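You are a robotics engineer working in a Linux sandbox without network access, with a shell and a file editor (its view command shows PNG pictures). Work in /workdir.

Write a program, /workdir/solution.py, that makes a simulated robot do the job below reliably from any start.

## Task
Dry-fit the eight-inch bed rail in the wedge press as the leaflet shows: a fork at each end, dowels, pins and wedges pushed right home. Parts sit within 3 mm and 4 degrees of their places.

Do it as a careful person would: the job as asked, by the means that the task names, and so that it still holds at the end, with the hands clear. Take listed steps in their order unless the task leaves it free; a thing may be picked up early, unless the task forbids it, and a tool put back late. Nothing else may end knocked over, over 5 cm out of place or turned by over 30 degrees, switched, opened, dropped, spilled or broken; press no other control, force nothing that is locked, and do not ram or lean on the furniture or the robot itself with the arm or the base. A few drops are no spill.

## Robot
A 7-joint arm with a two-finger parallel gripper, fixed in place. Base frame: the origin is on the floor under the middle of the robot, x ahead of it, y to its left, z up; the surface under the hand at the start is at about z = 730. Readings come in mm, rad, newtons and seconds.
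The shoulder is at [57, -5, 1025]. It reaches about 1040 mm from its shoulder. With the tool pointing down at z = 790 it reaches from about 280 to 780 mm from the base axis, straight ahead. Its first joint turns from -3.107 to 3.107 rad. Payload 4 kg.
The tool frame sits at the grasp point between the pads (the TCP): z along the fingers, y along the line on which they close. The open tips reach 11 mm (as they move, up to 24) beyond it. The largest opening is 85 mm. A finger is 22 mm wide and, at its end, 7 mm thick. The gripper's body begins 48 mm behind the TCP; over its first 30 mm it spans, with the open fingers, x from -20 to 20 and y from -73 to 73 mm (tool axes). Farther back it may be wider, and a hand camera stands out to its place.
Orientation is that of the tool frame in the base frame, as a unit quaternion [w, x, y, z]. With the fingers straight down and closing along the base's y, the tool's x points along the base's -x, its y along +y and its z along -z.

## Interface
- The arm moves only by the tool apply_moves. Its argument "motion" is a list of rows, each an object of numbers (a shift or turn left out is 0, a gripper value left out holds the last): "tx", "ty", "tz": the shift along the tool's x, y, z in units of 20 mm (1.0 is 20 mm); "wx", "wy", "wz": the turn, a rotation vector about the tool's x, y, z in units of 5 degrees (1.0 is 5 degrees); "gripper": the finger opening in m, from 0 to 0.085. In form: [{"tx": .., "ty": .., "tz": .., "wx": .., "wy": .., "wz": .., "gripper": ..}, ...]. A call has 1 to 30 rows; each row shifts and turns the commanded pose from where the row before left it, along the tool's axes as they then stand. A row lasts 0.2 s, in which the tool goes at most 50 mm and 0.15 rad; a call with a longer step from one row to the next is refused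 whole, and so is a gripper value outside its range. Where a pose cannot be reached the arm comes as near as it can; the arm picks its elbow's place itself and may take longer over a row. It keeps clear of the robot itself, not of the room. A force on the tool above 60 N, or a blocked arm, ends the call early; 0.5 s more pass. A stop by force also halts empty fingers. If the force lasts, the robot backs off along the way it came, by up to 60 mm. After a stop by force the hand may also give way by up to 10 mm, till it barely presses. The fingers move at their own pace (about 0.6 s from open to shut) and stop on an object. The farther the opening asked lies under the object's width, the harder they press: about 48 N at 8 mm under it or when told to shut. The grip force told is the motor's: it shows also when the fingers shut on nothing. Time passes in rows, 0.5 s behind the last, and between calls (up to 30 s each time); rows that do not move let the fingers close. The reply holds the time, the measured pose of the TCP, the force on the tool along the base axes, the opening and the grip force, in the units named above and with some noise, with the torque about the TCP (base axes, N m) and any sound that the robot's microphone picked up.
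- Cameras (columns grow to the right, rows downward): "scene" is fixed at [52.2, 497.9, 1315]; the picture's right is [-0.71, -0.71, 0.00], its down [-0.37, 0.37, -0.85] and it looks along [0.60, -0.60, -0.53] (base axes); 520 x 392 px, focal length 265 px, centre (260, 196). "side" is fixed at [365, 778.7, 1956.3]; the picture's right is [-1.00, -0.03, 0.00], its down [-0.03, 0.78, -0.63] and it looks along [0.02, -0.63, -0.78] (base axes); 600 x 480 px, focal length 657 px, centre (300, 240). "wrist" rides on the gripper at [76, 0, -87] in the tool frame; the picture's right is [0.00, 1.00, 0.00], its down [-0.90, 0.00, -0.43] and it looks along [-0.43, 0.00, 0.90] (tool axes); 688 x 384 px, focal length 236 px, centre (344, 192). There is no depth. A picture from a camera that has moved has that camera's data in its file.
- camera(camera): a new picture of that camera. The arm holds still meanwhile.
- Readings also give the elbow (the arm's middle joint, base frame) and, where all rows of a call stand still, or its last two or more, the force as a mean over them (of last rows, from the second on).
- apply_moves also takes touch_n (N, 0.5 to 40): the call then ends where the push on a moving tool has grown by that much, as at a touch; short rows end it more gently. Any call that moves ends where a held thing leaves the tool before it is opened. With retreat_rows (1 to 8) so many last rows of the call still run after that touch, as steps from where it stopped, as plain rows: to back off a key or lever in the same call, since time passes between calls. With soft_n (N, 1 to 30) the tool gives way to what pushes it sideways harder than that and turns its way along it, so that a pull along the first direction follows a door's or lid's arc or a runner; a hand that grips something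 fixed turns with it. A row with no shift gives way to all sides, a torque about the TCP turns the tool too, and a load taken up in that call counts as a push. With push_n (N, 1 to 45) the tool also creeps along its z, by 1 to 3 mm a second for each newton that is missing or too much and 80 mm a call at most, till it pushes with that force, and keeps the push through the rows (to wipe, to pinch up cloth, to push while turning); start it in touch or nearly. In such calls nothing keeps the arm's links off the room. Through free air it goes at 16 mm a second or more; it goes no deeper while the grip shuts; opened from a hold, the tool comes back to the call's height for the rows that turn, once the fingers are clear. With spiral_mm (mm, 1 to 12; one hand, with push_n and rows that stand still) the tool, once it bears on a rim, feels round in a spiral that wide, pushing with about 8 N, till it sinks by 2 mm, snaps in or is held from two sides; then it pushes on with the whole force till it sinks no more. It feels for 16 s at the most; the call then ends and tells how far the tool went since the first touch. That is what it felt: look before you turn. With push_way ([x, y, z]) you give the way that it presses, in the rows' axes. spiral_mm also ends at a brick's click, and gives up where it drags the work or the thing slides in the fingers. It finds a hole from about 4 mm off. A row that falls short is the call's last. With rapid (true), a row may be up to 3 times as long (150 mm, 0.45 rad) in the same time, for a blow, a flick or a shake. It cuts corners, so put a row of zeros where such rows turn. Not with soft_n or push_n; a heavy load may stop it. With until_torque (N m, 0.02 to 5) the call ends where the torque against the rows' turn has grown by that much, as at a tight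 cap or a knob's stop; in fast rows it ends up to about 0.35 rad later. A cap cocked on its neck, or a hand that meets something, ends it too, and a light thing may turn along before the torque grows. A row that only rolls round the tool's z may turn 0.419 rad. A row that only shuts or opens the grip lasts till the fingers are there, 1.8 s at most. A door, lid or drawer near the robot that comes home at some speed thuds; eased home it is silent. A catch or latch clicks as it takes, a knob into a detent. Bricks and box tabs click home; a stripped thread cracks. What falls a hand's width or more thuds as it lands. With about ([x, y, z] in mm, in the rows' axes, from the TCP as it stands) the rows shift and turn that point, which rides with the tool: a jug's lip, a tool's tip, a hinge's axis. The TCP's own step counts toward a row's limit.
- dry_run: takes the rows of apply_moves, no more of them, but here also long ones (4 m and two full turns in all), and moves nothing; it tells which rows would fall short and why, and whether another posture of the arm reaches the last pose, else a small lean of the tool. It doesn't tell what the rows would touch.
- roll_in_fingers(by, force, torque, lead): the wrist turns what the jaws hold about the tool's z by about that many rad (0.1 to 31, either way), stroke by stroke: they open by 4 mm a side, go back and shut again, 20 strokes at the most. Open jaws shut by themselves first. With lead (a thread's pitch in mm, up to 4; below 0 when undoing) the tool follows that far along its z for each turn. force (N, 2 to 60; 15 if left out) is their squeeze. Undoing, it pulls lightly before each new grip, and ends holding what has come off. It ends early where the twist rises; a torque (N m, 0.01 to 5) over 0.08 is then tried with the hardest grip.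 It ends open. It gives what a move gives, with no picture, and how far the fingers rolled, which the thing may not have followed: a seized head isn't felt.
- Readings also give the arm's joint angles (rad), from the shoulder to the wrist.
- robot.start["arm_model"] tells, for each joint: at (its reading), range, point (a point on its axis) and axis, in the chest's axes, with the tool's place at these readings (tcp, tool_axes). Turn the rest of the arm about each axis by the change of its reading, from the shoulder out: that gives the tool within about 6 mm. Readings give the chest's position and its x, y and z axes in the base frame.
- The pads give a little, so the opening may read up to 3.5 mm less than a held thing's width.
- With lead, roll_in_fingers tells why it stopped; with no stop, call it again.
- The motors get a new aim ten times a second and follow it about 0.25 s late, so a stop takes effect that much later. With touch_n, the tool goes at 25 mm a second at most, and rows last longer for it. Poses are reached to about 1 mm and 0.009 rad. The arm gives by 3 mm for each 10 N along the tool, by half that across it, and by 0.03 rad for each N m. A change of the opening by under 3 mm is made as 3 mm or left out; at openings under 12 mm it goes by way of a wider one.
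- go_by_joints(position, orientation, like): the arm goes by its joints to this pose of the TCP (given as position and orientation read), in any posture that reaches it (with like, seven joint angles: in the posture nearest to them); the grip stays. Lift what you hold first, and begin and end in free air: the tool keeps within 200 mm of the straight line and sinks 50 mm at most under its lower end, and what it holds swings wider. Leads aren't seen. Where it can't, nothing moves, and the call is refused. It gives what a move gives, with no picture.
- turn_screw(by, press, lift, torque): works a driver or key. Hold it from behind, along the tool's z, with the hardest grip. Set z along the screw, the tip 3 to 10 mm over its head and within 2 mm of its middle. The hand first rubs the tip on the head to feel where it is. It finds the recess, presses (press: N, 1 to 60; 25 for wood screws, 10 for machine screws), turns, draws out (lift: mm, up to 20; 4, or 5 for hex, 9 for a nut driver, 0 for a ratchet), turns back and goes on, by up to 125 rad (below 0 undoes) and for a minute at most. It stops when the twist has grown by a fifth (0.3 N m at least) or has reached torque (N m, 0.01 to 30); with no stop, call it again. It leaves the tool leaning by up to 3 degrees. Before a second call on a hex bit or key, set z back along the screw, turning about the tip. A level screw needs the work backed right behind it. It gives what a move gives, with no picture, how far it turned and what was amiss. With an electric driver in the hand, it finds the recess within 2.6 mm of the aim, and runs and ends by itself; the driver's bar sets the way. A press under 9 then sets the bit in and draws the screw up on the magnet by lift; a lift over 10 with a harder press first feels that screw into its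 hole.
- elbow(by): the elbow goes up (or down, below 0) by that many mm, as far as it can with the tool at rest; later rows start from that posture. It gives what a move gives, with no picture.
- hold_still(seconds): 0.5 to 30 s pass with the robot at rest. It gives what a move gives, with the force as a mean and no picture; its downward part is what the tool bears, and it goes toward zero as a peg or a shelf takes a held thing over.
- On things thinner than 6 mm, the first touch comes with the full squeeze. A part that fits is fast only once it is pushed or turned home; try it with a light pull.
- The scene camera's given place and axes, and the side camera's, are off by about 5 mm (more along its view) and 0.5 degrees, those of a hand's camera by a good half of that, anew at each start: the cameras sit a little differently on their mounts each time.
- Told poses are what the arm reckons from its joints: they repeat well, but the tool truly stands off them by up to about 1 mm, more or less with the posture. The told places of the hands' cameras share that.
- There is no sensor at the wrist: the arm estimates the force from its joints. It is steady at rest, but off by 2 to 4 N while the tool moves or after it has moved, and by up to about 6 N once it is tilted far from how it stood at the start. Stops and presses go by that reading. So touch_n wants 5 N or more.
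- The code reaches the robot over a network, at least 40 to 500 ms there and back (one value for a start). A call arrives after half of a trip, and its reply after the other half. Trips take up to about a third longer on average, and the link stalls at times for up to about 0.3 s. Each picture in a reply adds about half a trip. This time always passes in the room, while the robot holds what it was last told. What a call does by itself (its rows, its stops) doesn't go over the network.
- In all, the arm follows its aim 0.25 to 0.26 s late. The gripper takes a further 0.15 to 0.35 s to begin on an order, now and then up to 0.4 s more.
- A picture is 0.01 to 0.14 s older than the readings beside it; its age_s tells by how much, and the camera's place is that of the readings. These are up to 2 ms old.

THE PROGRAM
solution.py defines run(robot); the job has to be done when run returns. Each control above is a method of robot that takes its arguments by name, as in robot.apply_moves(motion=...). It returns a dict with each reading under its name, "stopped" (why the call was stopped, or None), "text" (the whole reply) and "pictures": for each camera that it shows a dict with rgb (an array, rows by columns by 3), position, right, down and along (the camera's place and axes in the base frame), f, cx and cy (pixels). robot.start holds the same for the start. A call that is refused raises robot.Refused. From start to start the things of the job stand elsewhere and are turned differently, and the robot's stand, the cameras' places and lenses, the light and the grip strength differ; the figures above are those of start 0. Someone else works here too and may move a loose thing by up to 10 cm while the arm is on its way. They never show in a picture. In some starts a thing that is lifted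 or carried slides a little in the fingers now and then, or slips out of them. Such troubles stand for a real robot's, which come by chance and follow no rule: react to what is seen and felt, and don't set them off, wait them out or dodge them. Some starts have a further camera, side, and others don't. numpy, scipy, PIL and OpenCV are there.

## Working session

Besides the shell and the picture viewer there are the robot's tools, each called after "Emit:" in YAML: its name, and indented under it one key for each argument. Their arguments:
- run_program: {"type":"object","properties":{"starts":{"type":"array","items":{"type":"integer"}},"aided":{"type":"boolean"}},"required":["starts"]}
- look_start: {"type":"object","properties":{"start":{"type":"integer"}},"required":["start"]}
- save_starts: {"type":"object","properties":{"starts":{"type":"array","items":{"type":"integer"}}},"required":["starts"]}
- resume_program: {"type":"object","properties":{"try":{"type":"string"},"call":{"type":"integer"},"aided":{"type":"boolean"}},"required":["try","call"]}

Start 0 reads:
time_s: 0.0
position: [360.7, -324.5, 1143.3]
orientation: [0.001, 0.001, 1.0, -0.001]
wrist_force: [0.0, 0.0, 0.0]
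wrist_torque: [0.0, 0.0, 0.0]
opening: 85.1
gripper_force: 0.2
joint angles: [-0.578, 0.314, 0.379, 1.183, -0.115, 1.663, -2.213]
elbow: [167.9, -77.0, 1424.1]
chest position: [0.0, -0.1, 1024.8]
chest axes: [[1.0, -0.0002, 0.0], [0.0002, 1.0, 0.0], [0.0, 0.0, 1.0]]
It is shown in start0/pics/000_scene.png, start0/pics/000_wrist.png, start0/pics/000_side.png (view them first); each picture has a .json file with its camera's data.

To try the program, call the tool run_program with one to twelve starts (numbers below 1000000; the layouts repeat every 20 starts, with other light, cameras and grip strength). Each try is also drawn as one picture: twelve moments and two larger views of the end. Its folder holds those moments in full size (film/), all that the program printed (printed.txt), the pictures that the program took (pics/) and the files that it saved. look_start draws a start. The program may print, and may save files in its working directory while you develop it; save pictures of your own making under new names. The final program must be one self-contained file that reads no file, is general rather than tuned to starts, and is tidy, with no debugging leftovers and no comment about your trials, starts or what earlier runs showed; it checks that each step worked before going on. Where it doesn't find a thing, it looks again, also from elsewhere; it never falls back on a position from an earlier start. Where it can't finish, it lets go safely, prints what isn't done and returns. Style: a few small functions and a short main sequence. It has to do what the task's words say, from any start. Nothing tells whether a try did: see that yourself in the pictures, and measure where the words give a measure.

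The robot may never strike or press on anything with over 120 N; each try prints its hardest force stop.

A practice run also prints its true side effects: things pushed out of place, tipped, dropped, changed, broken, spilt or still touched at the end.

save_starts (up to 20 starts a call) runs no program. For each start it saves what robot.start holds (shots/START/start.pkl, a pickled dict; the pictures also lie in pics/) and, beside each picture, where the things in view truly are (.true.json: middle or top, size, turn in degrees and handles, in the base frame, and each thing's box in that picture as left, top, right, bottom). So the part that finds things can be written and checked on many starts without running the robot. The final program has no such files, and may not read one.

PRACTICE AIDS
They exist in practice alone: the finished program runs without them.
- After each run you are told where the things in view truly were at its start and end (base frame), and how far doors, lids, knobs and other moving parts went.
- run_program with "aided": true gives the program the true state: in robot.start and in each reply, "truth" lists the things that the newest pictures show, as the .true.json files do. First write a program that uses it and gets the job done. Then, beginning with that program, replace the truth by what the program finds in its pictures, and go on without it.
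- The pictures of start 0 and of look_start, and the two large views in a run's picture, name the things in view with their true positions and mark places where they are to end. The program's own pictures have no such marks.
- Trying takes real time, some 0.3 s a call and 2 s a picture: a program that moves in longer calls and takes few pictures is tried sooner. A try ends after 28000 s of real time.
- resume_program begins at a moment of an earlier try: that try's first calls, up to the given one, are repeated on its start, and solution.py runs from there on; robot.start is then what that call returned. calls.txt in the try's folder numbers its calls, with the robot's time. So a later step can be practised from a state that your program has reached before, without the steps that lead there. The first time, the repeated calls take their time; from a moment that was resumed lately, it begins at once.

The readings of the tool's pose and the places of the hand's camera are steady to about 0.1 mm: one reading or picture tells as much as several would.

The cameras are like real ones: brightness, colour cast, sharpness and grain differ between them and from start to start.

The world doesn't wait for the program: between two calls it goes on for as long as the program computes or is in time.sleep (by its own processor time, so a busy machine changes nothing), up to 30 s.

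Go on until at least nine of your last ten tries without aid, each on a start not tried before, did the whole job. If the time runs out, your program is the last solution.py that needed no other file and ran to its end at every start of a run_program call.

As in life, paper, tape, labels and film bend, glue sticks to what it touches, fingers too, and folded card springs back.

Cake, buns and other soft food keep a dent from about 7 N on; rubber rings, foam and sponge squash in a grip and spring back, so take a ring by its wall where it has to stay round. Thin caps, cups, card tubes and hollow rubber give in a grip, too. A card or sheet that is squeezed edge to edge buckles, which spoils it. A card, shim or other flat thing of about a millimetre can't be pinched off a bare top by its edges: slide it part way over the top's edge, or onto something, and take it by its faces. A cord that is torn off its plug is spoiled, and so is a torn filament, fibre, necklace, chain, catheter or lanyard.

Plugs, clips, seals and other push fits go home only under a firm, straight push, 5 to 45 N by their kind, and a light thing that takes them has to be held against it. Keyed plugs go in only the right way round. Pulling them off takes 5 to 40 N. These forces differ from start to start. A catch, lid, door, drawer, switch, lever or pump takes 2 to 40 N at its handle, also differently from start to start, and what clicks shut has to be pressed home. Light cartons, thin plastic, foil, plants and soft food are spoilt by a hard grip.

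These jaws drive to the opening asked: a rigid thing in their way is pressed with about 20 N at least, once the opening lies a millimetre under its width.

```bash
cd /workdir; ls -laR . | head -50; cat start0/pics/*.json; nproc; free -g; python3 -V
```

```text
.:
total 16
drwxr-xr-x  4 agent agent 4096 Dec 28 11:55 .
drwxr-xr-x 22 root  root  4096 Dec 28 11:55 ..
drwxr-xr-x  2 agent agent 4096 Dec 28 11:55 pics
drwxr-xr-x  3 agent agent 4096 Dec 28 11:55 start0

./pics:
total 8
drwxr-xr-x 2 agent agent 4096 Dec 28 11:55 .
drwxr-xr-x 4 agent agent 4096 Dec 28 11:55 ..

./start0:
total 12
drwxr-xr-x 3 agent agent 4096 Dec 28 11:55 .
drwxr-xr-x 4 agent agent 4096 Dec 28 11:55 ..
drwxr-xr-x 2 agent agent 4096 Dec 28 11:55 pics

./start0/pics:
total 1140
drwxr-xr-x 2 agent agent   4096 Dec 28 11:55 .
drwxr-xr-x 3 agent agent   4096 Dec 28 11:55 ..
-rw-r--r-- 1 agent agent    195 Jan  1  1970 000_scene.json
-rw-r--r-- 1 agent agent 342323 Jan  1  1970 000_scene.png
-rw-r--r-- 1 agent agent    195 Jan  1  1970 000_side.json
-rw-r--r-- 1 agent agent 404405 Jan  1  1970 000_side.png
-rw-r--r-- 1 agent agent    196 Jan  1  1970 000_wrist.json
-rw-r--r-- 1 agent agent 396738 Jan  1  1970 000_wrist.png
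{"position": [52.2, 497.9, 1315.0], "right": [-0.706, -0.7082, 0.0], "down": [-0.3735, 0.3724, -0.8496], "along": [0.6017, -0.5998, -0.5274], "f": 264.6, "cx": 260.0, "cy": 196.0, "age_s": 0.074}{"position": [365.0, 778.7, 1956.3], "right": [-0.9994, -0.0337, 0.0], "down": [-0.0263, 0.7786, -0.627], "along": [0.0211, -0.6266, -0.779], "f": 656.7, "cx": 300.0, "cy": 240.0, "age_s": 0.077}{"position": [284.3, -324.5, 1229.6], "right": [0.0028, 1.0, -0.0008], "down": [0.9029, -0.0022, 0.4298], "along": [0.4298, -0.0019, -0.9029], "f": 235.7, "cx": 344.0, "cy": 192.0, "age_s": 0.101}2
               total        used        free      shared  buff/cache   available
Mem:               3           0           3           0           0           3
Swap:              0           0           0
Python 3.13.15
```

View /workdir/start0/pics/000_scene.png

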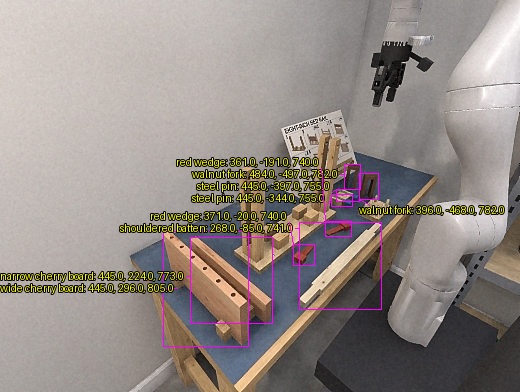

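View /workdir/start0/pics/000_wrist.png

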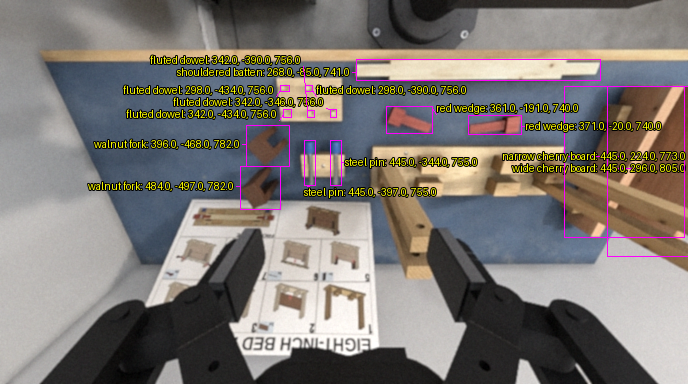

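View /workdir/start0/pics/000_side.png

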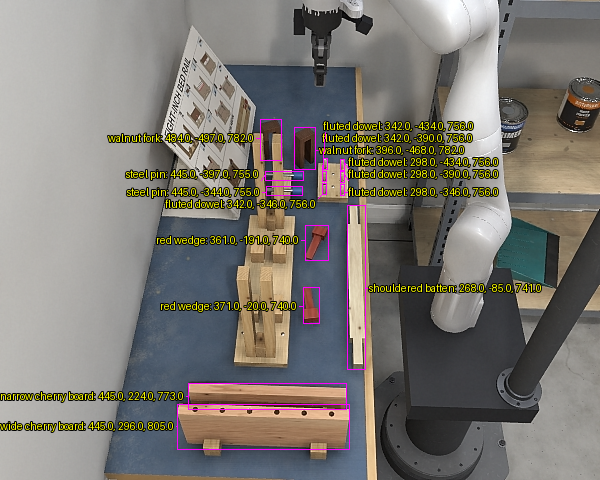

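Emit:
save_starts:
  starts: [0,1,2,3,4,5,6,7,8,9,10,11,12,13,14,15,16,17,18,19]

```text
shots/0: start.pkl, pics/000_scene.true.json, pics/000_wrist.true.json, pics/000_side.true.json
shots/1: start.pkl, pics/000_scene.true.json, pics/000_wrist.true.json, pics/000_side.true.json
shots/2: start.pkl, pics/000_scene.true.json, pics/000_wrist.true.json, pics/000_side.true.json
shots/3: start.pkl, pics/000_scene.true.json, pics/000_wrist.true.json, pics/000_side.true.json
shots/4: start.pkl, pics/000_scene.true.json, pics/000_wrist.true.json, pics/000_side.true.json
shots/5: start.pkl, pics/000_scene.true.json, pics/000_wrist.true.json, pics/000_side.true.json
shots/6: start.pkl, pics/000_scene.true.json, pics/000_wrist.true.json, pics/000_side.true.json
shots/7: start.pkl, pics/000_scene.true.json, pics/000_wrist.true.json, pics/000_side.true.json
shots/8: start.pkl, pics/000_scene.true.json, pics/000_wrist.true.json, pics/000_side.true.json
shots/9: start.pkl, pics/000_scene.true.json, pics/000_wrist.true.json, pics/000_side.true.json
shots/10: start.pkl, pics/000_scene.true.json, pics/000_wrist.true.json, pics/000_side.true.json
shots/11: start.pkl, pics/000_scene.true.json, pics/000_wrist.true.json, pics/000_side.true.json
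shots/12: start.pkl, pics/000_scene.true.json, pics/000_wrist.true.json, pics/000_side.true.json
shots/13: start.pkl, pics/000_scene.true.json, pics/000_wrist.true.json, pics/000_side.true.json
shots/14: start.pkl, pics/000_scene.true.json, pics/000_wrist.true.json, pics/000_side.true.json
shots/15: start.pkl, pics/000_scene.true.json, pics/000_wrist.true.json, pics/000_side.true.json
shots/16: start.pkl, pics/000_scene.true.json, pics/000_wrist.true.json, pics/000_side.true.json
shots/17: start.pkl, pics/000_scene.true.json, pics/000_wrist.true.json, pics/000_side.true.json
shots/18: start.pkl, pics/000_scene.true.json, pics/000_wrist.true.json, pics/000_side.true.json
shots/19: start.pkl, pics/000_scene.true.json, pics/000_wrist.true.json, pics/000_side.true.json
```

Emit:
look_start:
  start: 1

```text
time_s: 0.0
position: [-78.7, -367.7, 1087.5]
orientation: [0.001, 0.003, 1.0, -0.001]
wrist_force: [0.0, 0.0, 0.0]
wrist_torque: [0.0, 0.0, 0.0]
opening: 85.2
gripper_force: 0.1
joint angles: [-1.929, 0.194, 0.01, 1.506, -0.005, 1.442, -1.208]
elbow: [27.0, -74.2, 1438.0]
chest position: [0.1, -0.1, 1024.7]
chest axes: [[1.0, 0.0, 0.0], [0.0, 1.0, 0.0], [0.0, 0.0, 1.0]]
pictures: runs/002_start1/pics/000_scene.png, runs/002_start1/pics/000_wrist.png, runs/002_start1/pics/000_side.png
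```

```bash
cd /workdir; ls shots/0 shots/0/pics; python3 -c "
import json,pickle
for c in ['scene','wrist','side']:
    print(c); 
    d=json.load(open(f'shots/0/pics/000_{c}.true.json'))
    if isinstance(d,list):
        for x in d: print(x)
    else: print(d)
s=pickle.load(open('shots/0/start.pkl','rb'))
for k,v in s.items():
    if k!='pictures': print(k,v)
print({k:{a:(b if a!='rgb' else b.shape) for a,b in v.items()} for k,v in s['pictures'].items()})
"
```

```text
shots/0:
pics
start.pkl

shots/0/pics:
000_scene.json
000_scene.png
000_scene.true.json
000_side.json
000_side.png
000_side.true.json
000_wrist.json
000_wrist.png
000_wrist.true.json
scene
{'time_s': 0.0, 'things': [{'name': 'wide cherry board', 'centre': [445.0, 296.0, 805.0], 'size': [300.0, 20.0, 133.0], 'yaw': 0.0, 'tilt': 0, 'foot_top_z': [738.0, 871.0], 'box': [163, 231, 248, 346]}, {'name': 'narrow cherry board', 'centre': [445.0, 224.0, 773.0], 'size': [300.0, 20.0, 70.0], 'yaw': 0.0, 'tilt': 0, 'foot_top_z': [738.0, 808.0], 'box': [190, 237, 272, 323]}, {'name': 'shouldered batten', 'centre': [268.0, -85.0, 741.0], 'size': [436.0, 32.0, 22.0], 'yaw': -90.0, 'tilt': 0, 'foot_top_z': [730.0, 752.0], 'box': [299, 222, 381, 309]}, {'name': 'walnut fork', 'centre': [396.0, -468.0, 782.0], 'size': [30.0, 46.0, 104.0], 'yaw': 128.0, 'tilt': 0, 'foot_top_z': [730.0, 834.0], 'box': [359, 173, 378, 199]}, {'name': 'steel pin', 'centre': [445.0, -344.0, 755.0], 'size': [22.0, 96.0, 22.0], 'yaw': -90.0, 'tilt': 5, 'foot_top_z': [743.0, 767.0], 'box': [331, 194, 352, 206]}, {'name': 'red wedge', 'centre': [371.0, -20.0, 740.0], 'size': [91.0, 32.0, 20.0], 'yaw': 98.0, 'tilt': 0, 'foot_top_z': [730.0, 750.0], 'box': [293, 244, 314, 265]}, {'name': 'walnut fork', 'centre': [484.0, -497.0, 782.0], 'size': [30.0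, 46.0, 104.0], 'yaw': -67.0, 'tilt': 0, 'foot_top_z': [730.0, 834.0], 'box': [344, 164, 360, 189]}, {'name': 'steel pin', 'centre': [445.0, -397.0, 755.0], 'size': [22.0, 96.0, 22.0], 'yaw': -90.0, 'tilt': 5, 'foot_top_z': [743.0, 767.0], 'box': [336, 189, 359, 201]}, {'name': 'red wedge', 'centre': [361.0, -191.0, 740.0], 'size': [91.0, 32.0, 20.0], 'yaw': -109.0, 'tilt': 0, 'foot_top_z': [730.0, 750.0], 'box': [325, 221, 351, 236]}, {'name': 'fluted dowel', 'centre': [298.0, -346.0, 756.0], 'size': [10.0, 10.0, 44.0], 'yaw': -90.0, 'tilt': 0, 'foot_top_z': [734.0, 778.0]}, {'name': 'fluted dowel', 'centre': [298.0, -390.0, 756.0], 'size': [10.0, 10.0, 44.0], 'yaw': -90.0, 'tilt': 0, 'foot_top_z': [734.0, 778.0]}, {'name': 'fluted dowel', 'centre': [298.0, -434.0, 756.0], 'size': [10.0, 10.0, 44.0], 'yaw': -90.0, 'tilt': 0, 'foot_top_z': [734.0, 778.0]}, {'name': 'fluted dowel', 'centre': [342.0, -346.0, 756.0], 'size': [10.0, 10.0, 44.0], 'yaw': -90.0, 'tilt': 0, 'foot_top_z': [734.0, 778.0]}, {'name': 'fluted dowel', 'centre': [342.0, -390.0, 756.0], 'size': [10.0, 10.0, 44.0], 'yaw': -90.0, 'tilt': 0, 'foot_top_z': [734.0, 778.0]}, {'name': 'fluted dowel', 'centre': [342.0, -434.0, 756.0], 'size': [10.0, 10.0, 44.0], 'yaw': -90.0, 'tilt': 0, 'foot_top_z': [734.0, 778.0]}]}
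wrist
{'time_s': 0.0, 'things': [{'name': 'wide cherry board', 'centre': [445.0, 296.0, 805.0], 'size': [300.0, 20.0, 133.0], 'yaw': 0.0, 'tilt': 0, 'foot_top_z': [738.0, 871.0], 'box': [607, 86, 688, 256]}, {'name': 'narrow cherry board', 'centre': [445.0, 224.0, 773.0], 'size': [300.0, 20.0, 70.0], 'yaw': 0.0, 'tilt': 0, 'foot_top_z': [738.0, 808.0], 'box': [564, 86, 684, 237]}, {'name': 'shouldered batten', 'centre': [268.0, -85.0, 741.0], 'size': [436.0, 32.0, 22.0], 'yaw': -90.0, 'tilt': 0, 'foot_top_z': [730.0, 752.0], 'box': [356, 59, 600, 80]}, {'name': 'walnut fork', 'centre': [396.0, -468.0, 782.0], 'size': [30.0, 46.0, 104.0], 'yaw': 128.0, 'tilt': 0, 'foot_top_z': [730.0, 834.0], 'box': [246, 125, 289, 166]}, {'name': 'steel pin', 'centre': [445.0, -344.0, 755.0], 'size': [22.0, 96.0, 22.0], 'yaw': -90.0, 'tilt': 5, 'foot_top_z': [743.0, 767.0], 'box': [330, 140, 341, 185]}, {'name': 'red wedge', 'centre': [371.0, -20.0, 740.0], 'size': [91.0, 32.0, 20.0], 'yaw': 98.0, 'tilt': 0, 'foot_top_z': [730.0, 750.0], 'box': [468, 115, 521, 134]}, {'name': 'walnut fork', 'centre': [484.0, -497.0, 782.0], 'size': [30.0, 46.0, 104.0], 'yaw': -67.0, 'tilt': 0, 'foot_top_z': [730.0, 834.0], 'box': [240, 166, 280, 209]}, {'name': 'steel pin', 'centre': [445.0, -397.0, 755.0], 'size': [22.0, 96.0, 22.0], 'yaw': -90.0, 'tilt': 5, 'foot_top_z': [743.0, 767.0], 'box': [304, 140, 315, 185]}, {'name': 'red wedge', 'centre': [361.0, -191.0, 740.0], 'size': [91.0, 32.0, 20.0], 'yaw': -109.0, 'tilt': 0, 'foot_top_z': [730.0, 750.0], 'box': [386, 106, 432, 133]}, {'name': 'fluted dowel', 'centre': [298.0, -346.0, 756.0], 'size': [10.0, 10.0, 44.0], 'yaw': -90.0, 'tilt': 0, 'foot_top_z': [734.0, 778.0]}, {'name': 'fluted dowel', 'centre': [298.0, -390.0, 756.0], 'size': [10.0, 10.0,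 44.0], 'yaw': -90.0, 'tilt': 0, 'foot_top_z': [734.0, 778.0], 'box': [305, 85, 312, 91]}, {'name': 'fluted dowel', 'centre': [298.0, -434.0, 756.0], 'size': [10.0, 10.0, 44.0], 'yaw': -90.0, 'tilt': 0, 'foot_top_z': [734.0, 778.0], 'box': [280, 85, 289, 91]}, {'name': 'fluted dowel', 'centre': [342.0, -346.0, 756.0], 'size': [10.0, 10.0, 44.0], 'yaw': -90.0, 'tilt': 0, 'foot_top_z': [734.0, 778.0], 'box': [330, 109, 336, 117]}, {'name': 'fluted dowel', 'centre': [342.0, -390.0, 756.0], 'size': [10.0, 10.0, 44.0], 'yaw': -90.0, 'tilt': 0, 'foot_top_z': [734.0, 778.0], 'box': [307, 110, 314, 117]}, {'name': 'fluted dowel', 'centre': [342.0, -434.0, 756.0], 'size': [10.0, 10.0, 44.0], 'yaw': -90.0, 'tilt': 0, 'foot_top_z': [734.0, 778.0], 'box': [283, 109, 291, 117]}]}
side
{'time_s': 0.0, 'things': [{'name': 'wide cherry board', 'centre': [445.0, 296.0, 805.0], 'size': [300.0, 20.0, 133.0], 'yaw': 0.0, 'tilt': 0, 'foot_top_z': [738.0, 871.0], 'box': [177, 404, 349, 449]}, {'name': 'narrow cherry board', 'centre': [445.0, 224.0, 773.0], 'size': [300.0, 20.0, 70.0], 'yaw': 0.0, 'tilt': 0, 'foot_top_z': [738.0, 808.0], 'box': [188, 383, 346, 409]}, {'name': 'shouldered batten', 'centre': [268.0, -85.0, 741.0], 'size': [436.0, 32.0, 22.0], 'yaw': -90.0, 'tilt': 0, 'foot_top_z': [730.0, 752.0], 'box': [347, 205, 365, 369]}, {'name': 'walnut fork', 'centre': [396.0, -468.0, 782.0], 'size': [30.0, 46.0, 104.0], 'yaw': 128.0, 'tilt': 0, 'foot_top_z': [730.0, 834.0], 'box': [294, 127, 315, 169]}, {'name': 'steel pin', 'centre': [445.0, -344.0, 755.0], 'size': [22.0, 96.0, 22.0], 'yaw': -90.0, 'tilt': 5, 'foot_top_z': [743.0, 767.0], 'box': [266, 186, 302, 195]}, {'name': 'red wedge', 'centre': [371.0, -20.0, 740.0], 'size': [91.0, 32.0, 20.0], 'yaw': 98.0, 'tilt': 0, 'foot_top_z':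 [730.0, 750.0], 'box': [303, 287, 319, 323]}, {'name': 'walnut fork', 'centre': [484.0, -497.0, 782.0], 'size': [30.0, 46.0, 104.0], 'yaw': -67.0, 'tilt': 0, 'foot_top_z': [730.0, 834.0], 'box': [260, 119, 281, 160]}, {'name': 'steel pin', 'centre': [445.0, -397.0, 755.0], 'size': [22.0, 96.0, 22.0], 'yaw': -90.0, 'tilt': 5, 'foot_top_z': [743.0, 767.0], 'box': [265, 171, 303, 180]}, {'name': 'red wedge', 'centre': [361.0, -191.0, 740.0], 'size': [91.0, 32.0, 20.0], 'yaw': -109.0, 'tilt': 0, 'foot_top_z': [730.0, 750.0], 'box': [305, 225, 328, 260]}, {'name': 'fluted dowel', 'centre': [298.0, -346.0, 756.0], 'size': [10.0, 10.0, 44.0], 'yaw': -90.0, 'tilt': 0, 'foot_top_z': [734.0, 778.0], 'box': [340, 184, 344, 195]}, {'name': 'fluted dowel', 'centre': [298.0, -390.0, 756.0], 'size': [10.0, 10.0, 44.0], 'yaw': -90.0, 'tilt': 0, 'foot_top_z': [734.0, 778.0], 'box': [340, 171, 344, 182]}, {'name': 'fluted dowel', 'centre': [298.0, -434.0, 756.0], 'size': [10.0, 10.0, 44.0], 'yaw': -90.0, 'tilt': 0, 'foot_top_z': [734.0, 778.0], 'box': [340, 159, 344, 170]}, {'name': 'fluted dowel', 'centre': [342.0, -346.0, 756.0], 'size': [10.0, 10.0, 44.0], 'yaw': -90.0, 'tilt': 0, 'foot_top_z': [734.0, 778.0], 'box': [322, 183, 326, 194]}, {'name': 'fluted dowel', 'centre': [342.0, -390.0, 756.0], 'size': [10.0, 10.0, 44.0], 'yaw': -90.0, 'tilt': 0, 'foot_top_z': [734.0, 778.0], 'box': [322, 171, 326, 181]}, {'name': 'fluted dowel', 'centre': [342.0, -434.0, 756.0], 'size': [10.0, 10.0, 44.0], 'yaw': -90.0, 'tilt': 0, 'foot_top_z': [734.0, 778.0], 'box': [323, 158, 327, 169]}]}
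stopped None
text time_s: 0.0
position: [360.7, -324.5, 1143.3]
orientation: [0.001, 0.001, 1.0, -0.001]
wrist_force: [0.0, 0.0, 0.0]
wrist_torque: [0.0, 0.0, 0.0]
opening: 85.1
gripper_force: 0.2
joint angles: [-0.578, 0.314, 0.379, 1.183, -0.115, 1.663, -2.213]
elbow: [167.9, -77.0, 1424.1]
chest position: [0.0, -0.1, 1024.8]
chest axes: [[1.0, -0.0002, 0.0], [0.0002, 1.0, 0.0], [0.0, 0.0, 1.0]]
time_s 0.0
position [360.7, -324.5, 1143.3]
orientation [0.001, 0.001, 1.0, -0.001]
wrist_force [0.0, 0.0, 0.0]
wrist_torque [0.0, 0.0, 0.0]
opening 85.1
gripper_force 0.2
joint angles [-0.578, 0.314, 0.379, 1.183, -0.115, 1.663, -2.213]
elbow [167.9, -77.0, 1424.1]
chest position [0.0, -0.1, 1024.8]
chest axes [[1.0, -0.0002, 0.0], [0.0002, 1.0, 0.0], [0.0, 0.0, 1.0]]
arm_model {'at': [-0.57788, 0.31416, 0.37891, 1.18333, -0.11502, 1.6626, -2.2136], 'range': [[-3.05433, 3.05433], [-2.19911, 2.19911], [-3.05433, 3.05433], [0.03491, 2.53073], [-3.05433, 3.05433], [-2.04204, 2.04204], [-3.05433, 3.05433]], 'point': [[60.0, 0.0, -128.4], [57.1, -4.5, 0.0], [108.0, -45.4, 200.1], [167.6, -77.1, 399.4], [296.9, -239.6, 418.2], [360.2, -324.0, 428.1], [360.5, -324.2, 260.7]], 'axis': [[0.0, 0.0, 1.0], [0.5463, 0.8376, 0.0], [-0.2588, 0.1688, -0.9511], [0.8022, 0.586, -0.1143], [-0.5959, 0.7976, -0.0936], [0.8011, 0.5985, -0.0001], [-0.0011, 0.0017, 1.0]], 'slides': [False, False, False, False, False, False, False], 'tcp': [360.7, -324.4, 118.6], 'tool_axes': [[-1.0, 0.0012, -0.0011], [0.0012, 1.0, -0.0017], [0.0011, -0.0017, -1.0]]}
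{'scene': {'position': array([  52.2,  497.9, 1315. ]), 'right': array([-0.706 , -0.7082,  0.    ]), 'down': array([-0.3735,  0.3724, -0.8496]), 'along': array([ 0.6017, -0.5998, -0.5274]), 'f': 264.6, 'cx': 260.0, 'cy': 196.0, 'age_s': 0.074, 'rgb': (392, 520, 3)}, 'wrist': {'position': array([ 284.3, -324.5, 1229.6]), 'right': array([ 2.8e-03,  1.0e+00, -8.0e-04]), 'down': array([ 0.9029, -0.0022,  0.4298]), 'along': array([ 0.4298, -0.0019, -0.9029]), 'f': 235.7, 'cx': 344.0, 'cy': 192.0, 'age_s': 0.101, 'rgb': (384, 688, 3)}, 'side': {'position': array([ 365. ,  778.7, 1956.3]), 'right': array([-0.9994, -0.0337,  0.    ]), 'down': array([-0.0263,  0.7786, -0.627 ]), 'along': array([ 0.0211, -0.6266, -0.779 ]), 'f': 656.7, 'cx': 300.0, 'cy': 240.0, 'age_s': 0.077, 'rgb': (480, 600, 3)}}
```

View /workdir/runs/002_start1/pics/000_scene.png

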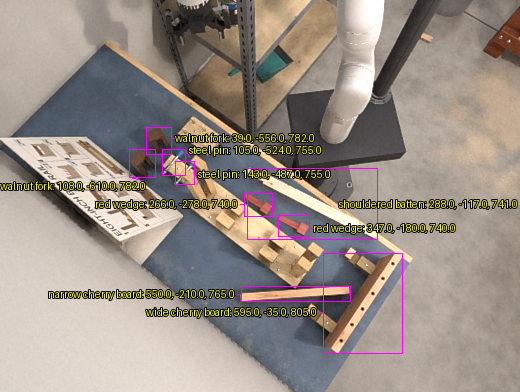

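View /workdir/runs/002_start1/pics/000_wrist.png

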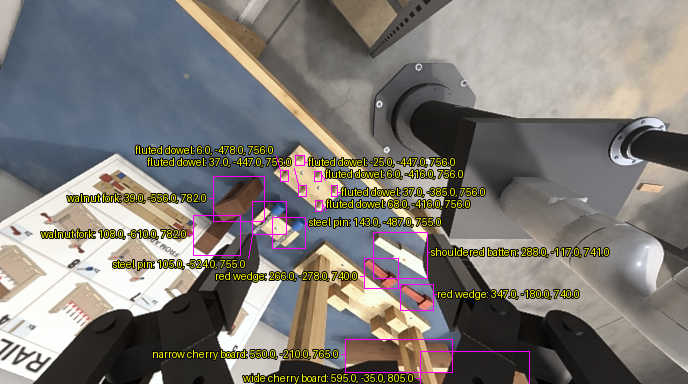

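```bash
cd /workdir; mkdir -p v; cat > mont.py <<'E'
import pickle,numpy as np,cv2
for cam,sc in [('scene',1),('side',0.85)]:
  for g in range(2):
    ims=[]
    for s in range(g*10,g*10+10):
        st=pickle.load(open(f'shots/{s}/start.pkl','rb'))
        im=st['pictures'][cam]['rgb'][...,::-1].copy()
        im=cv2.resize(im,(500,390))
        cv2.putText(im,str(s),(5,30),0,1,(0,0,255),2)
        ims.append(im)
    ims+= [ims[0]*0]*2
    cv2.imwrite(f'v/m_{cam}{g}.png',np.vstack([np.hstack(ims[i:i+4]) for i in (0,4,8)]))
E
python3 mont.py; python3 -c "
import json,pickle
for s in range(20):
    st=pickle.load(open(f'shots/{s}/start.pkl','rb'))
    print('START',s,st['position'],st['orientation'],st['chest position'], {k:(v['position'].round().tolist(),v['f'],v['rgb'].shape) for k,v in st['pictures'].items()})
    d=json.load(open(f'shots/{s}/pics/000_side.true.json'))
    print('   ', '; '.join(f\"{x['name'][:8]} {[int(c) for c in x['centre']]} {x['yaw']:.0f}\" for x in d['things'] if 'dowel' not in x['name']), sum('dowel' in x['name'] for x in d['things']))
"
```

```text
START 0 [360.7, -324.5, 1143.3] [0.001, 0.001, 1.0, -0.001] [0.0, -0.1, 1024.8] {'scene': ([52.0, 498.0, 1315.0], 264.6, (392, 520, 3)), 'wrist': ([284.0, -324.0, 1230.0], 235.7, (384, 688, 3)), 'side': ([365.0, 779.0, 1956.0], 656.7, (480, 600, 3))}
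    wide che [445, 296, 805] 0; narrow c [445, 224, 773] 0; shoulder [268, -85, 741] -90; walnut f [396, -468, 782] 128; steel pi [445, -344, 755] -90; red wedg [371, -20, 740] 98; walnut f [484, -497, 782] -67; steel pi [445, -397, 755] -90; red wedg [361, -191, 740] -109 6
START 1 [-78.7, -367.7, 1087.5] [0.001, 0.003, 1.0, -0.001] [0.1, -0.1, 1024.7] {'scene': ([564.0, -307.0, 1910.0], 391.5, (392, 520, 3)), 'wrist': ([-155.0, -367.0, 1174.0], 235.7, (384, 688, 3)), 'side': ([242.0, 726.0, 1868.0], 659.4, (480, 600, 3))}
    wide che [595, -35, 805] -45; narrow c [550, -210, 765] -94; shoulder [288, -117, 741] 54; walnut f [39, -556, 782] -158; steel pi [143, -487, 755] -135; red wedg [347, -180, 740] 53; walnut f [108, -610, 782] -133; steel pi [105, -524, 755] -135; red wedg [266, -278, 740] 47 6
START 2 [406.5, -214.9, 1136.2] [0.0, 0.0, 1.0, 0.0] [-0.1, -0.1, 1024.8] {'scene': ([-58.0, 7.0, 2259.0], 538.5, (392, 520, 3)), 'wrist': ([330.0, -215.0, 1223.0], 235.7, (384, 688, 3)), 'side': ([-462.0, -398.0, 1655.0], 540.0, (480, 600, 3))}
    wide che [701, -70, 805] -45; narrow c [650, -121, 773] -45; shoulder [349, -193, 741] -135; walnut f [106, -602, 782] -115; steel pi [249, -522, 755] -135; red wedg [463, -169, 740] 25; walnut f [176, -664, 782] -133; steel pi [211, -560, 755] -135; red wedg [277, -351, 740] -140 6
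START 3 [274.4, -257.0, 1206.3] [0.0, 0.0, 1.0, 0.0] [0.0, -0.1, 1024.8] {'scene': ([-83.0, -86.0, 2248.0], 538.5, (392, 520, 3)), 'wrist': ([198.0, -257.0, 1293.0], 235.7, (384, 688, 3)), 'side': ([572.0, 687.0, 1739.0], 659.4, (480, 600, 3))}
    wide che [630, -141, 805] -45; narrow c [579, -192, 773] -45; shoulder [277, -270, 741] -136; walnut f [46, -688, 782] -125; steel pi [178, -593, 755] -135; red wedg [384, -250, 740] -133; walnut f [102, -740, 782] -138; steel pi [140, -630, 755] -135; red wedg [188, -504, 740] 114 6
START 4 [-103.8, -361.8, 1155.2] [0.0, 0.0, 1.0, -0.001] [-0.2, -0.1, 1024.9] {'scene': ([245.0, -334.0, 2008.0], 412.7, (392, 520, 3)), 'wrist': ([-180.0, -362.0, 1242.0], 235.7, (384, 688, 3)), 'side': ([716.0, 1356.0, 1386.0], 659.4, (480, 600, 3))}
    wide che [595, -35, 805] -45; narrow c [544, -85, 773] -45; shoulder [239, -193, 741] -132; walnut f [-15, -549, 782] -111; steel pi [143, -487, 755] -135; red wedg [341, -177, 740] 45; walnut f [36, -594, 782] -147; steel pi [105, -524, 755] -135; red wedg [261, -263, 740] -130 6
START 5 [202.8, -317.4, 1191.3] [0.0, -0.001, 1.0, 0.0] [0.1, 0.0, 1024.7] {'scene': ([-249.0, -112.0, 2238.0], 538.5, (392, 520, 3)), 'wrist': ([126.0, -318.0, 1278.0], 235.7, (384, 688, 3)), 'side': ([459.0, 526.0, 1561.0], 555.2, (480, 600, 3))}
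    wide che [665, -35, 805] -45; narrow c [614, -85, 773] -45; shoulder [260, -201, 741] 48; walnut f [87, -546, 782] -117; steel pi [213, -487, 755] -135; red wedg [408, -157, 740] 38; walnut f [160, -616, 782] -124; steel pi [176, -524, 755] -135; red wedg [325, -258, 740] -136 6
START 6 [373.1, 49.8, 1128.1] [0.0, 0.0, 1.0, 0.0] [-0.1, -0.1, 1025.0] {'scene': ([115.0, -193.0, 1939.0], 424.6, (392, 520, 3)), 'wrist': ([297.0, 50.0, 1214.0], 235.7, (384, 688, 3)), 'side': ([458.0, 659.0, 1677.0], 497.1, (480, 600, 3))}
    wide che [495, 396, 805] 0; narrow c [495, 324, 773] 0; shoulder [319, 33, 741] -91; walnut f [366, -391, 782] -94; steel pi [495, -243, 755] -90; red wedg [410, 23, 740] 91; walnut f [485, -386, 782] -72; steel pi [495, -297, 755] -90; red wedg [403, -130, 740] -125 6
START 7 [374.1, 44.5, 1211.0] [0.0, 0.001, 1.0, 0.001] [-0.0, -0.0, 1024.8] {'scene': ([402.0, -78.0, 1990.0], 384.2, (392, 520, 3)), 'wrist': ([297.0, 44.0, 1297.0], 235.7, (384, 688, 3)), 'side': ([-120.0, 715.0, 1345.0], 584.2, (480, 600, 3))}
    wide che [445, 346, 805] 0; narrow c [445, 274, 773] 0; shoulder [289, -13, 741] -86; walnut f [404, -446, 782] -108; steel pi [445, -294, 755] -90; red wedg [378, 71, 740] 123; walnut f [474, -461, 782] -102; steel pi [445, -347, 755] -90; red wedg [360, -153, 740] -82 6
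START 8 [178.8, -330.8, 1150.0] [0.0, 0.0, 1.0, 0.0] [0.0, -0.1, 1024.7] {'scene': ([136.0, -444.0, 1926.0], 419.4, (392, 520, 3)), 'wrist': ([103.0, -331.0, 1236.0], 235.7, (384, 688, 3)), 'side': ([365.0, 775.0, 1911.0], 659.4, (480, 600, 3))}
    wide che [545, 246, 805] 0; narrow c [545, 174, 773] 0; shoulder [381, -96, 741] -90; walnut f [447, -551, 782] -108; steel pi [545, -394, 755] -90; red wedg [456, 62, 740] -101; walnut f [569, -538, 782] -118; steel pi [545, -447, 755] -90; red wedg [459, -183, 740] -79 6
START 9 [138.3, -350.4, 1117.1] [0.0, 0.002, 1.0, 0.0] [-0.0, -0.0, 1024.9] {'scene': ([-88.0, 38.0, 2282.0], 538.5, (392, 520, 3)), 'wrist': ([62.0, -350.0, 1204.0], 235.7, (384, 688, 3)), 'side': ([648.0, 132.0, 1794.0], 454.9, (480, 600, 3))}
    wide che [595, -105, 805] -45; narrow c [658, -99, 765] -46; shoulder [252, -243, 741] -140; walnut f [60, -612, 782] -140; steel pi [143, -557, 755] -135; red wedg [339, -252, 740] 43; walnut f [6, -641, 782] -158; steel pi [105, -595, 755] -135; red wedg [219, -378, 740] -140 6
START 10 [280.1, -250.2, 1143.8] [0.0, 0.0, 1.0, 0.0] [0.0, -0.1, 1024.9] {'scene': ([-144.0, -259.0, 2266.0], 538.5, (392, 520, 3)), 'wrist': ([204.0, -250.0, 1230.0], 235.7, (384, 688, 3)), 'side': ([129.0, 436.0, 1736.0], 485.9, (480, 600, 3))}
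    wide che [395, 246, 805] 0; narrow c [395, 174, 773] 0; shoulder [254, -129, 741] -89; walnut f [314, -547, 782] -75; steel pi [395, -394, 755] -90; red wedg [323, -63, 740] -115; walnut f [420, -541, 782] -84; steel pi [395, -447, 755] -90; red wedg [323, -279, 740] 117 6
START 11 [182.3, -328.8, 1111.8] [0.0, 0.0, 1.0, 0.0] [-0.3, 0.1, 1024.8] {'scene': ([399.0, -498.0, 1313.0], 194.8, (392, 520, 3)), 'wrist': ([106.0, -329.0, 1198.0], 235.7, (384, 688, 3)), 'side': ([319.0, 615.0, 1665.0], 489.0, (480, 600, 3))}
    wide che [445, 346, 805] 0; narrow c [624, 44, 765] 83; shoulder [276, 28, 741] -89; walnut f [366, -439, 782] -84; steel pi [445, -294, 755] -90; red wedg [348, 143, 740] 117; walnut f [431, -414, 782] -94; steel pi [445, -347, 755] -90; red wedg [358, -168, 740] -114 6
START 12 [26.5, -375.2, 1166.7] [0.0, 0.0, 1.0, -0.001] [-0.1, 0.1, 1024.7] {'scene': ([460.0, -438.0, 1968.0], 416.3, (392, 520, 3)), 'wrist': ([-50.0, -375.0, 1253.0], 235.7, (384, 688, 3)), 'side': ([398.0, 1158.0, 1919.0], 659.4, (480, 600, 3))}
    wide che [701, -70, 805] -45; narrow c [587, -400, 765] -127; shoulder [331, -194, 741] -135; walnut f [138, -610, 782] -142; steel pi [249, -522, 755] -135; red wedg [418, -246, 740] 54; walnut f [189, -656, 782] -133; steel pi [211, -560, 755] -135; red wedg [316, -333, 740] 24 6
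START 13 [357.0, -118.3, 1165.2] [0.0, 0.0, 1.0, 0.0] [-0.0, 0.1, 1024.6] {'scene': ([41.0, -428.0, 1922.0], 475.8, (392, 520, 3)), 'wrist': ([281.0, -118.0, 1252.0], 235.7, (384, 688, 3)), 'side': ([538.0, 411.0, 1786.0], 460.5, (480, 600, 3))}
    wide che [445, 296, 805] 0; narrow c [445, 224, 773] 0; shoulder [304, -29, 741] -88; walnut f [433, -501, 782] -107; steel pi [445, -344, 755] -90; red wedg [369, -131, 740] -74; walnut f [498, -449, 782] -14; steel pi [445, -397, 755] -90; red wedg [379, -242, 740] 66 6
START 14 [443.6, -120.9, 1119.9] [0.0, 0.001, 1.0, 0.0] [0.1, -0.1, 1024.6] {'scene': ([-17.0, -83.0, 1946.0], 444.0, (392, 520, 3)), 'wrist': ([367.0, -121.0, 1206.0], 235.7, (384, 688, 3)), 'side': ([144.0, 514.0, 1760.0], 476.9, (480, 600, 3))}
    wide che [395, 346, 805] 0; narrow c [395, 274, 773] 0; shoulder [255, -39, 741] -90; walnut f [355, -417, 782] -69; steel pi [395, -294, 755] -90; red wedg [315, 76, 740] 80; walnut f [444, -406, 782] -78; steel pi [395, -347, 755] -90; red wedg [314, -55, 740] 81 6
START 15 [208.7, -313.3, 1131.6] [0.0, 0.0, 1.0, 0.0] [-0.2, -0.1, 1024.7] {'scene': ([380.0, -239.0, 2003.0], 287.9, (392, 520, 3)), 'wrist': ([132.0, -313.0, 1218.0], 235.7, (384, 688, 3)), 'side': ([3.0, -733.0, 1810.0], 578.4, (480, 600, 3))}
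    wide che [395, 296, 805] 0; narrow c [395, 224, 773] 0; shoulder [229, -53, 741] -87; walnut f [380, -471, 782] -129; steel pi [395, -344, 755] -90; red wedg [317, -19, 740] -55; walnut f [451, -497, 782] -101; steel pi [395, -397, 755] -90; red wedg [313, -209, 740] 100 6
START 16 [366.0, 87.2, 1145.7] [0.0, 0.0, 1.0, 0.0] [0.1, 0.0, 1024.7] {'scene': ([367.0, -428.0, 1975.0], 312.8, (392, 520, 3)), 'wrist': ([290.0, 87.0, 1232.0], 235.7, (384, 688, 3)), 'side': ([-749.0, 1770.0, 1442.0], 659.4, (480, 600, 3))}
    wide che [445, 296, 805] 0; narrow c [445, 224, 773] 0; shoulder [285, -69, 741] -93; walnut f [423, -490, 782] -18; steel pi [445, -344, 755] -90; red wedg [353, -4, 740] -85; walnut f [493, -449, 782] -67; steel pi [445, -397, 755] -90; red wedg [355, -193, 740] -83 6
START 17 [184.9, -327.8, 1130.1] [0.0, 0.0, 1.0, 0.0] [-0.2, -0.0, 1024.8] {'scene': ([399.0, -648.0, 1473.0], 226.3, (392, 520, 3)), 'wrist': ([108.0, -328.0, 1217.0], 235.7, (384, 688, 3)), 'side': ([561.0, 92.0, 1718.0], 485.4, (480, 600, 3))}
    wide che [595, -247, 805] -45; narrow c [544, -298, 773] -45; shoulder [242, -391, 741] -131; walnut f [-8, -782, 782] -126; steel pi [143, -699, 755] -135; red wedg [372, -366, 740] 46; walnut f [97, -808, 782] -125; steel pi [105, -736, 755] -135; red wedg [236, -494, 740] -138 5
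START 18 [376.0, -4.1, 1155.6] [0.0, 0.0, 1.0, 0.002] [0.1, -0.2, 1024.9] {'scene': ([363.0, -356.0, 1973.0], 311.6, (392, 520, 3)), 'wrist': ([298.0, -4.0, 1242.0], 235.7, (384, 688, 3)), 'side': ([-126.0, -765.0, 1618.0], 531.2, (480, 600, 3))}
    wide che [495, 296, 805] 0; narrow c [604, 88, 765] -72; shoulder [355, -47, 741] -91; walnut f [400, -501, 782] -77; steel pi [495, -343, 755] -90; red wedg [416, 52, 740] 97; walnut f [470, -485, 782] -86; steel pi [495, -397, 755] -90; red wedg [410, -161, 740] -84 6
START 19 [442.1, -127.8, 1133.5] [0.001, 0.0, 1.0, -0.001] [0.0, -0.0, 1024.9] {'scene': ([400.0, 497.0, 1314.0], 214.1, (392, 520, 3)), 'wrist': ([366.0, -128.0, 1220.0], 235.7, (384, 688, 3)), 'side': ([522.0, 814.0, 1708.0], 659.4, (480, 600, 3))}
    wide che [701, -70, 805] -45; narrow c [650, -121, 773] -45; shoulder [331, -217, 741] -134; walnut f [110, -619, 782] -142; steel pi [249, -522, 755] -135; red wedg [417, -233, 740] -158; walnut f [209, -621, 782] -135; steel pi [211, -560, 755] -135; red wedg [282, -377, 740] -93 6
```

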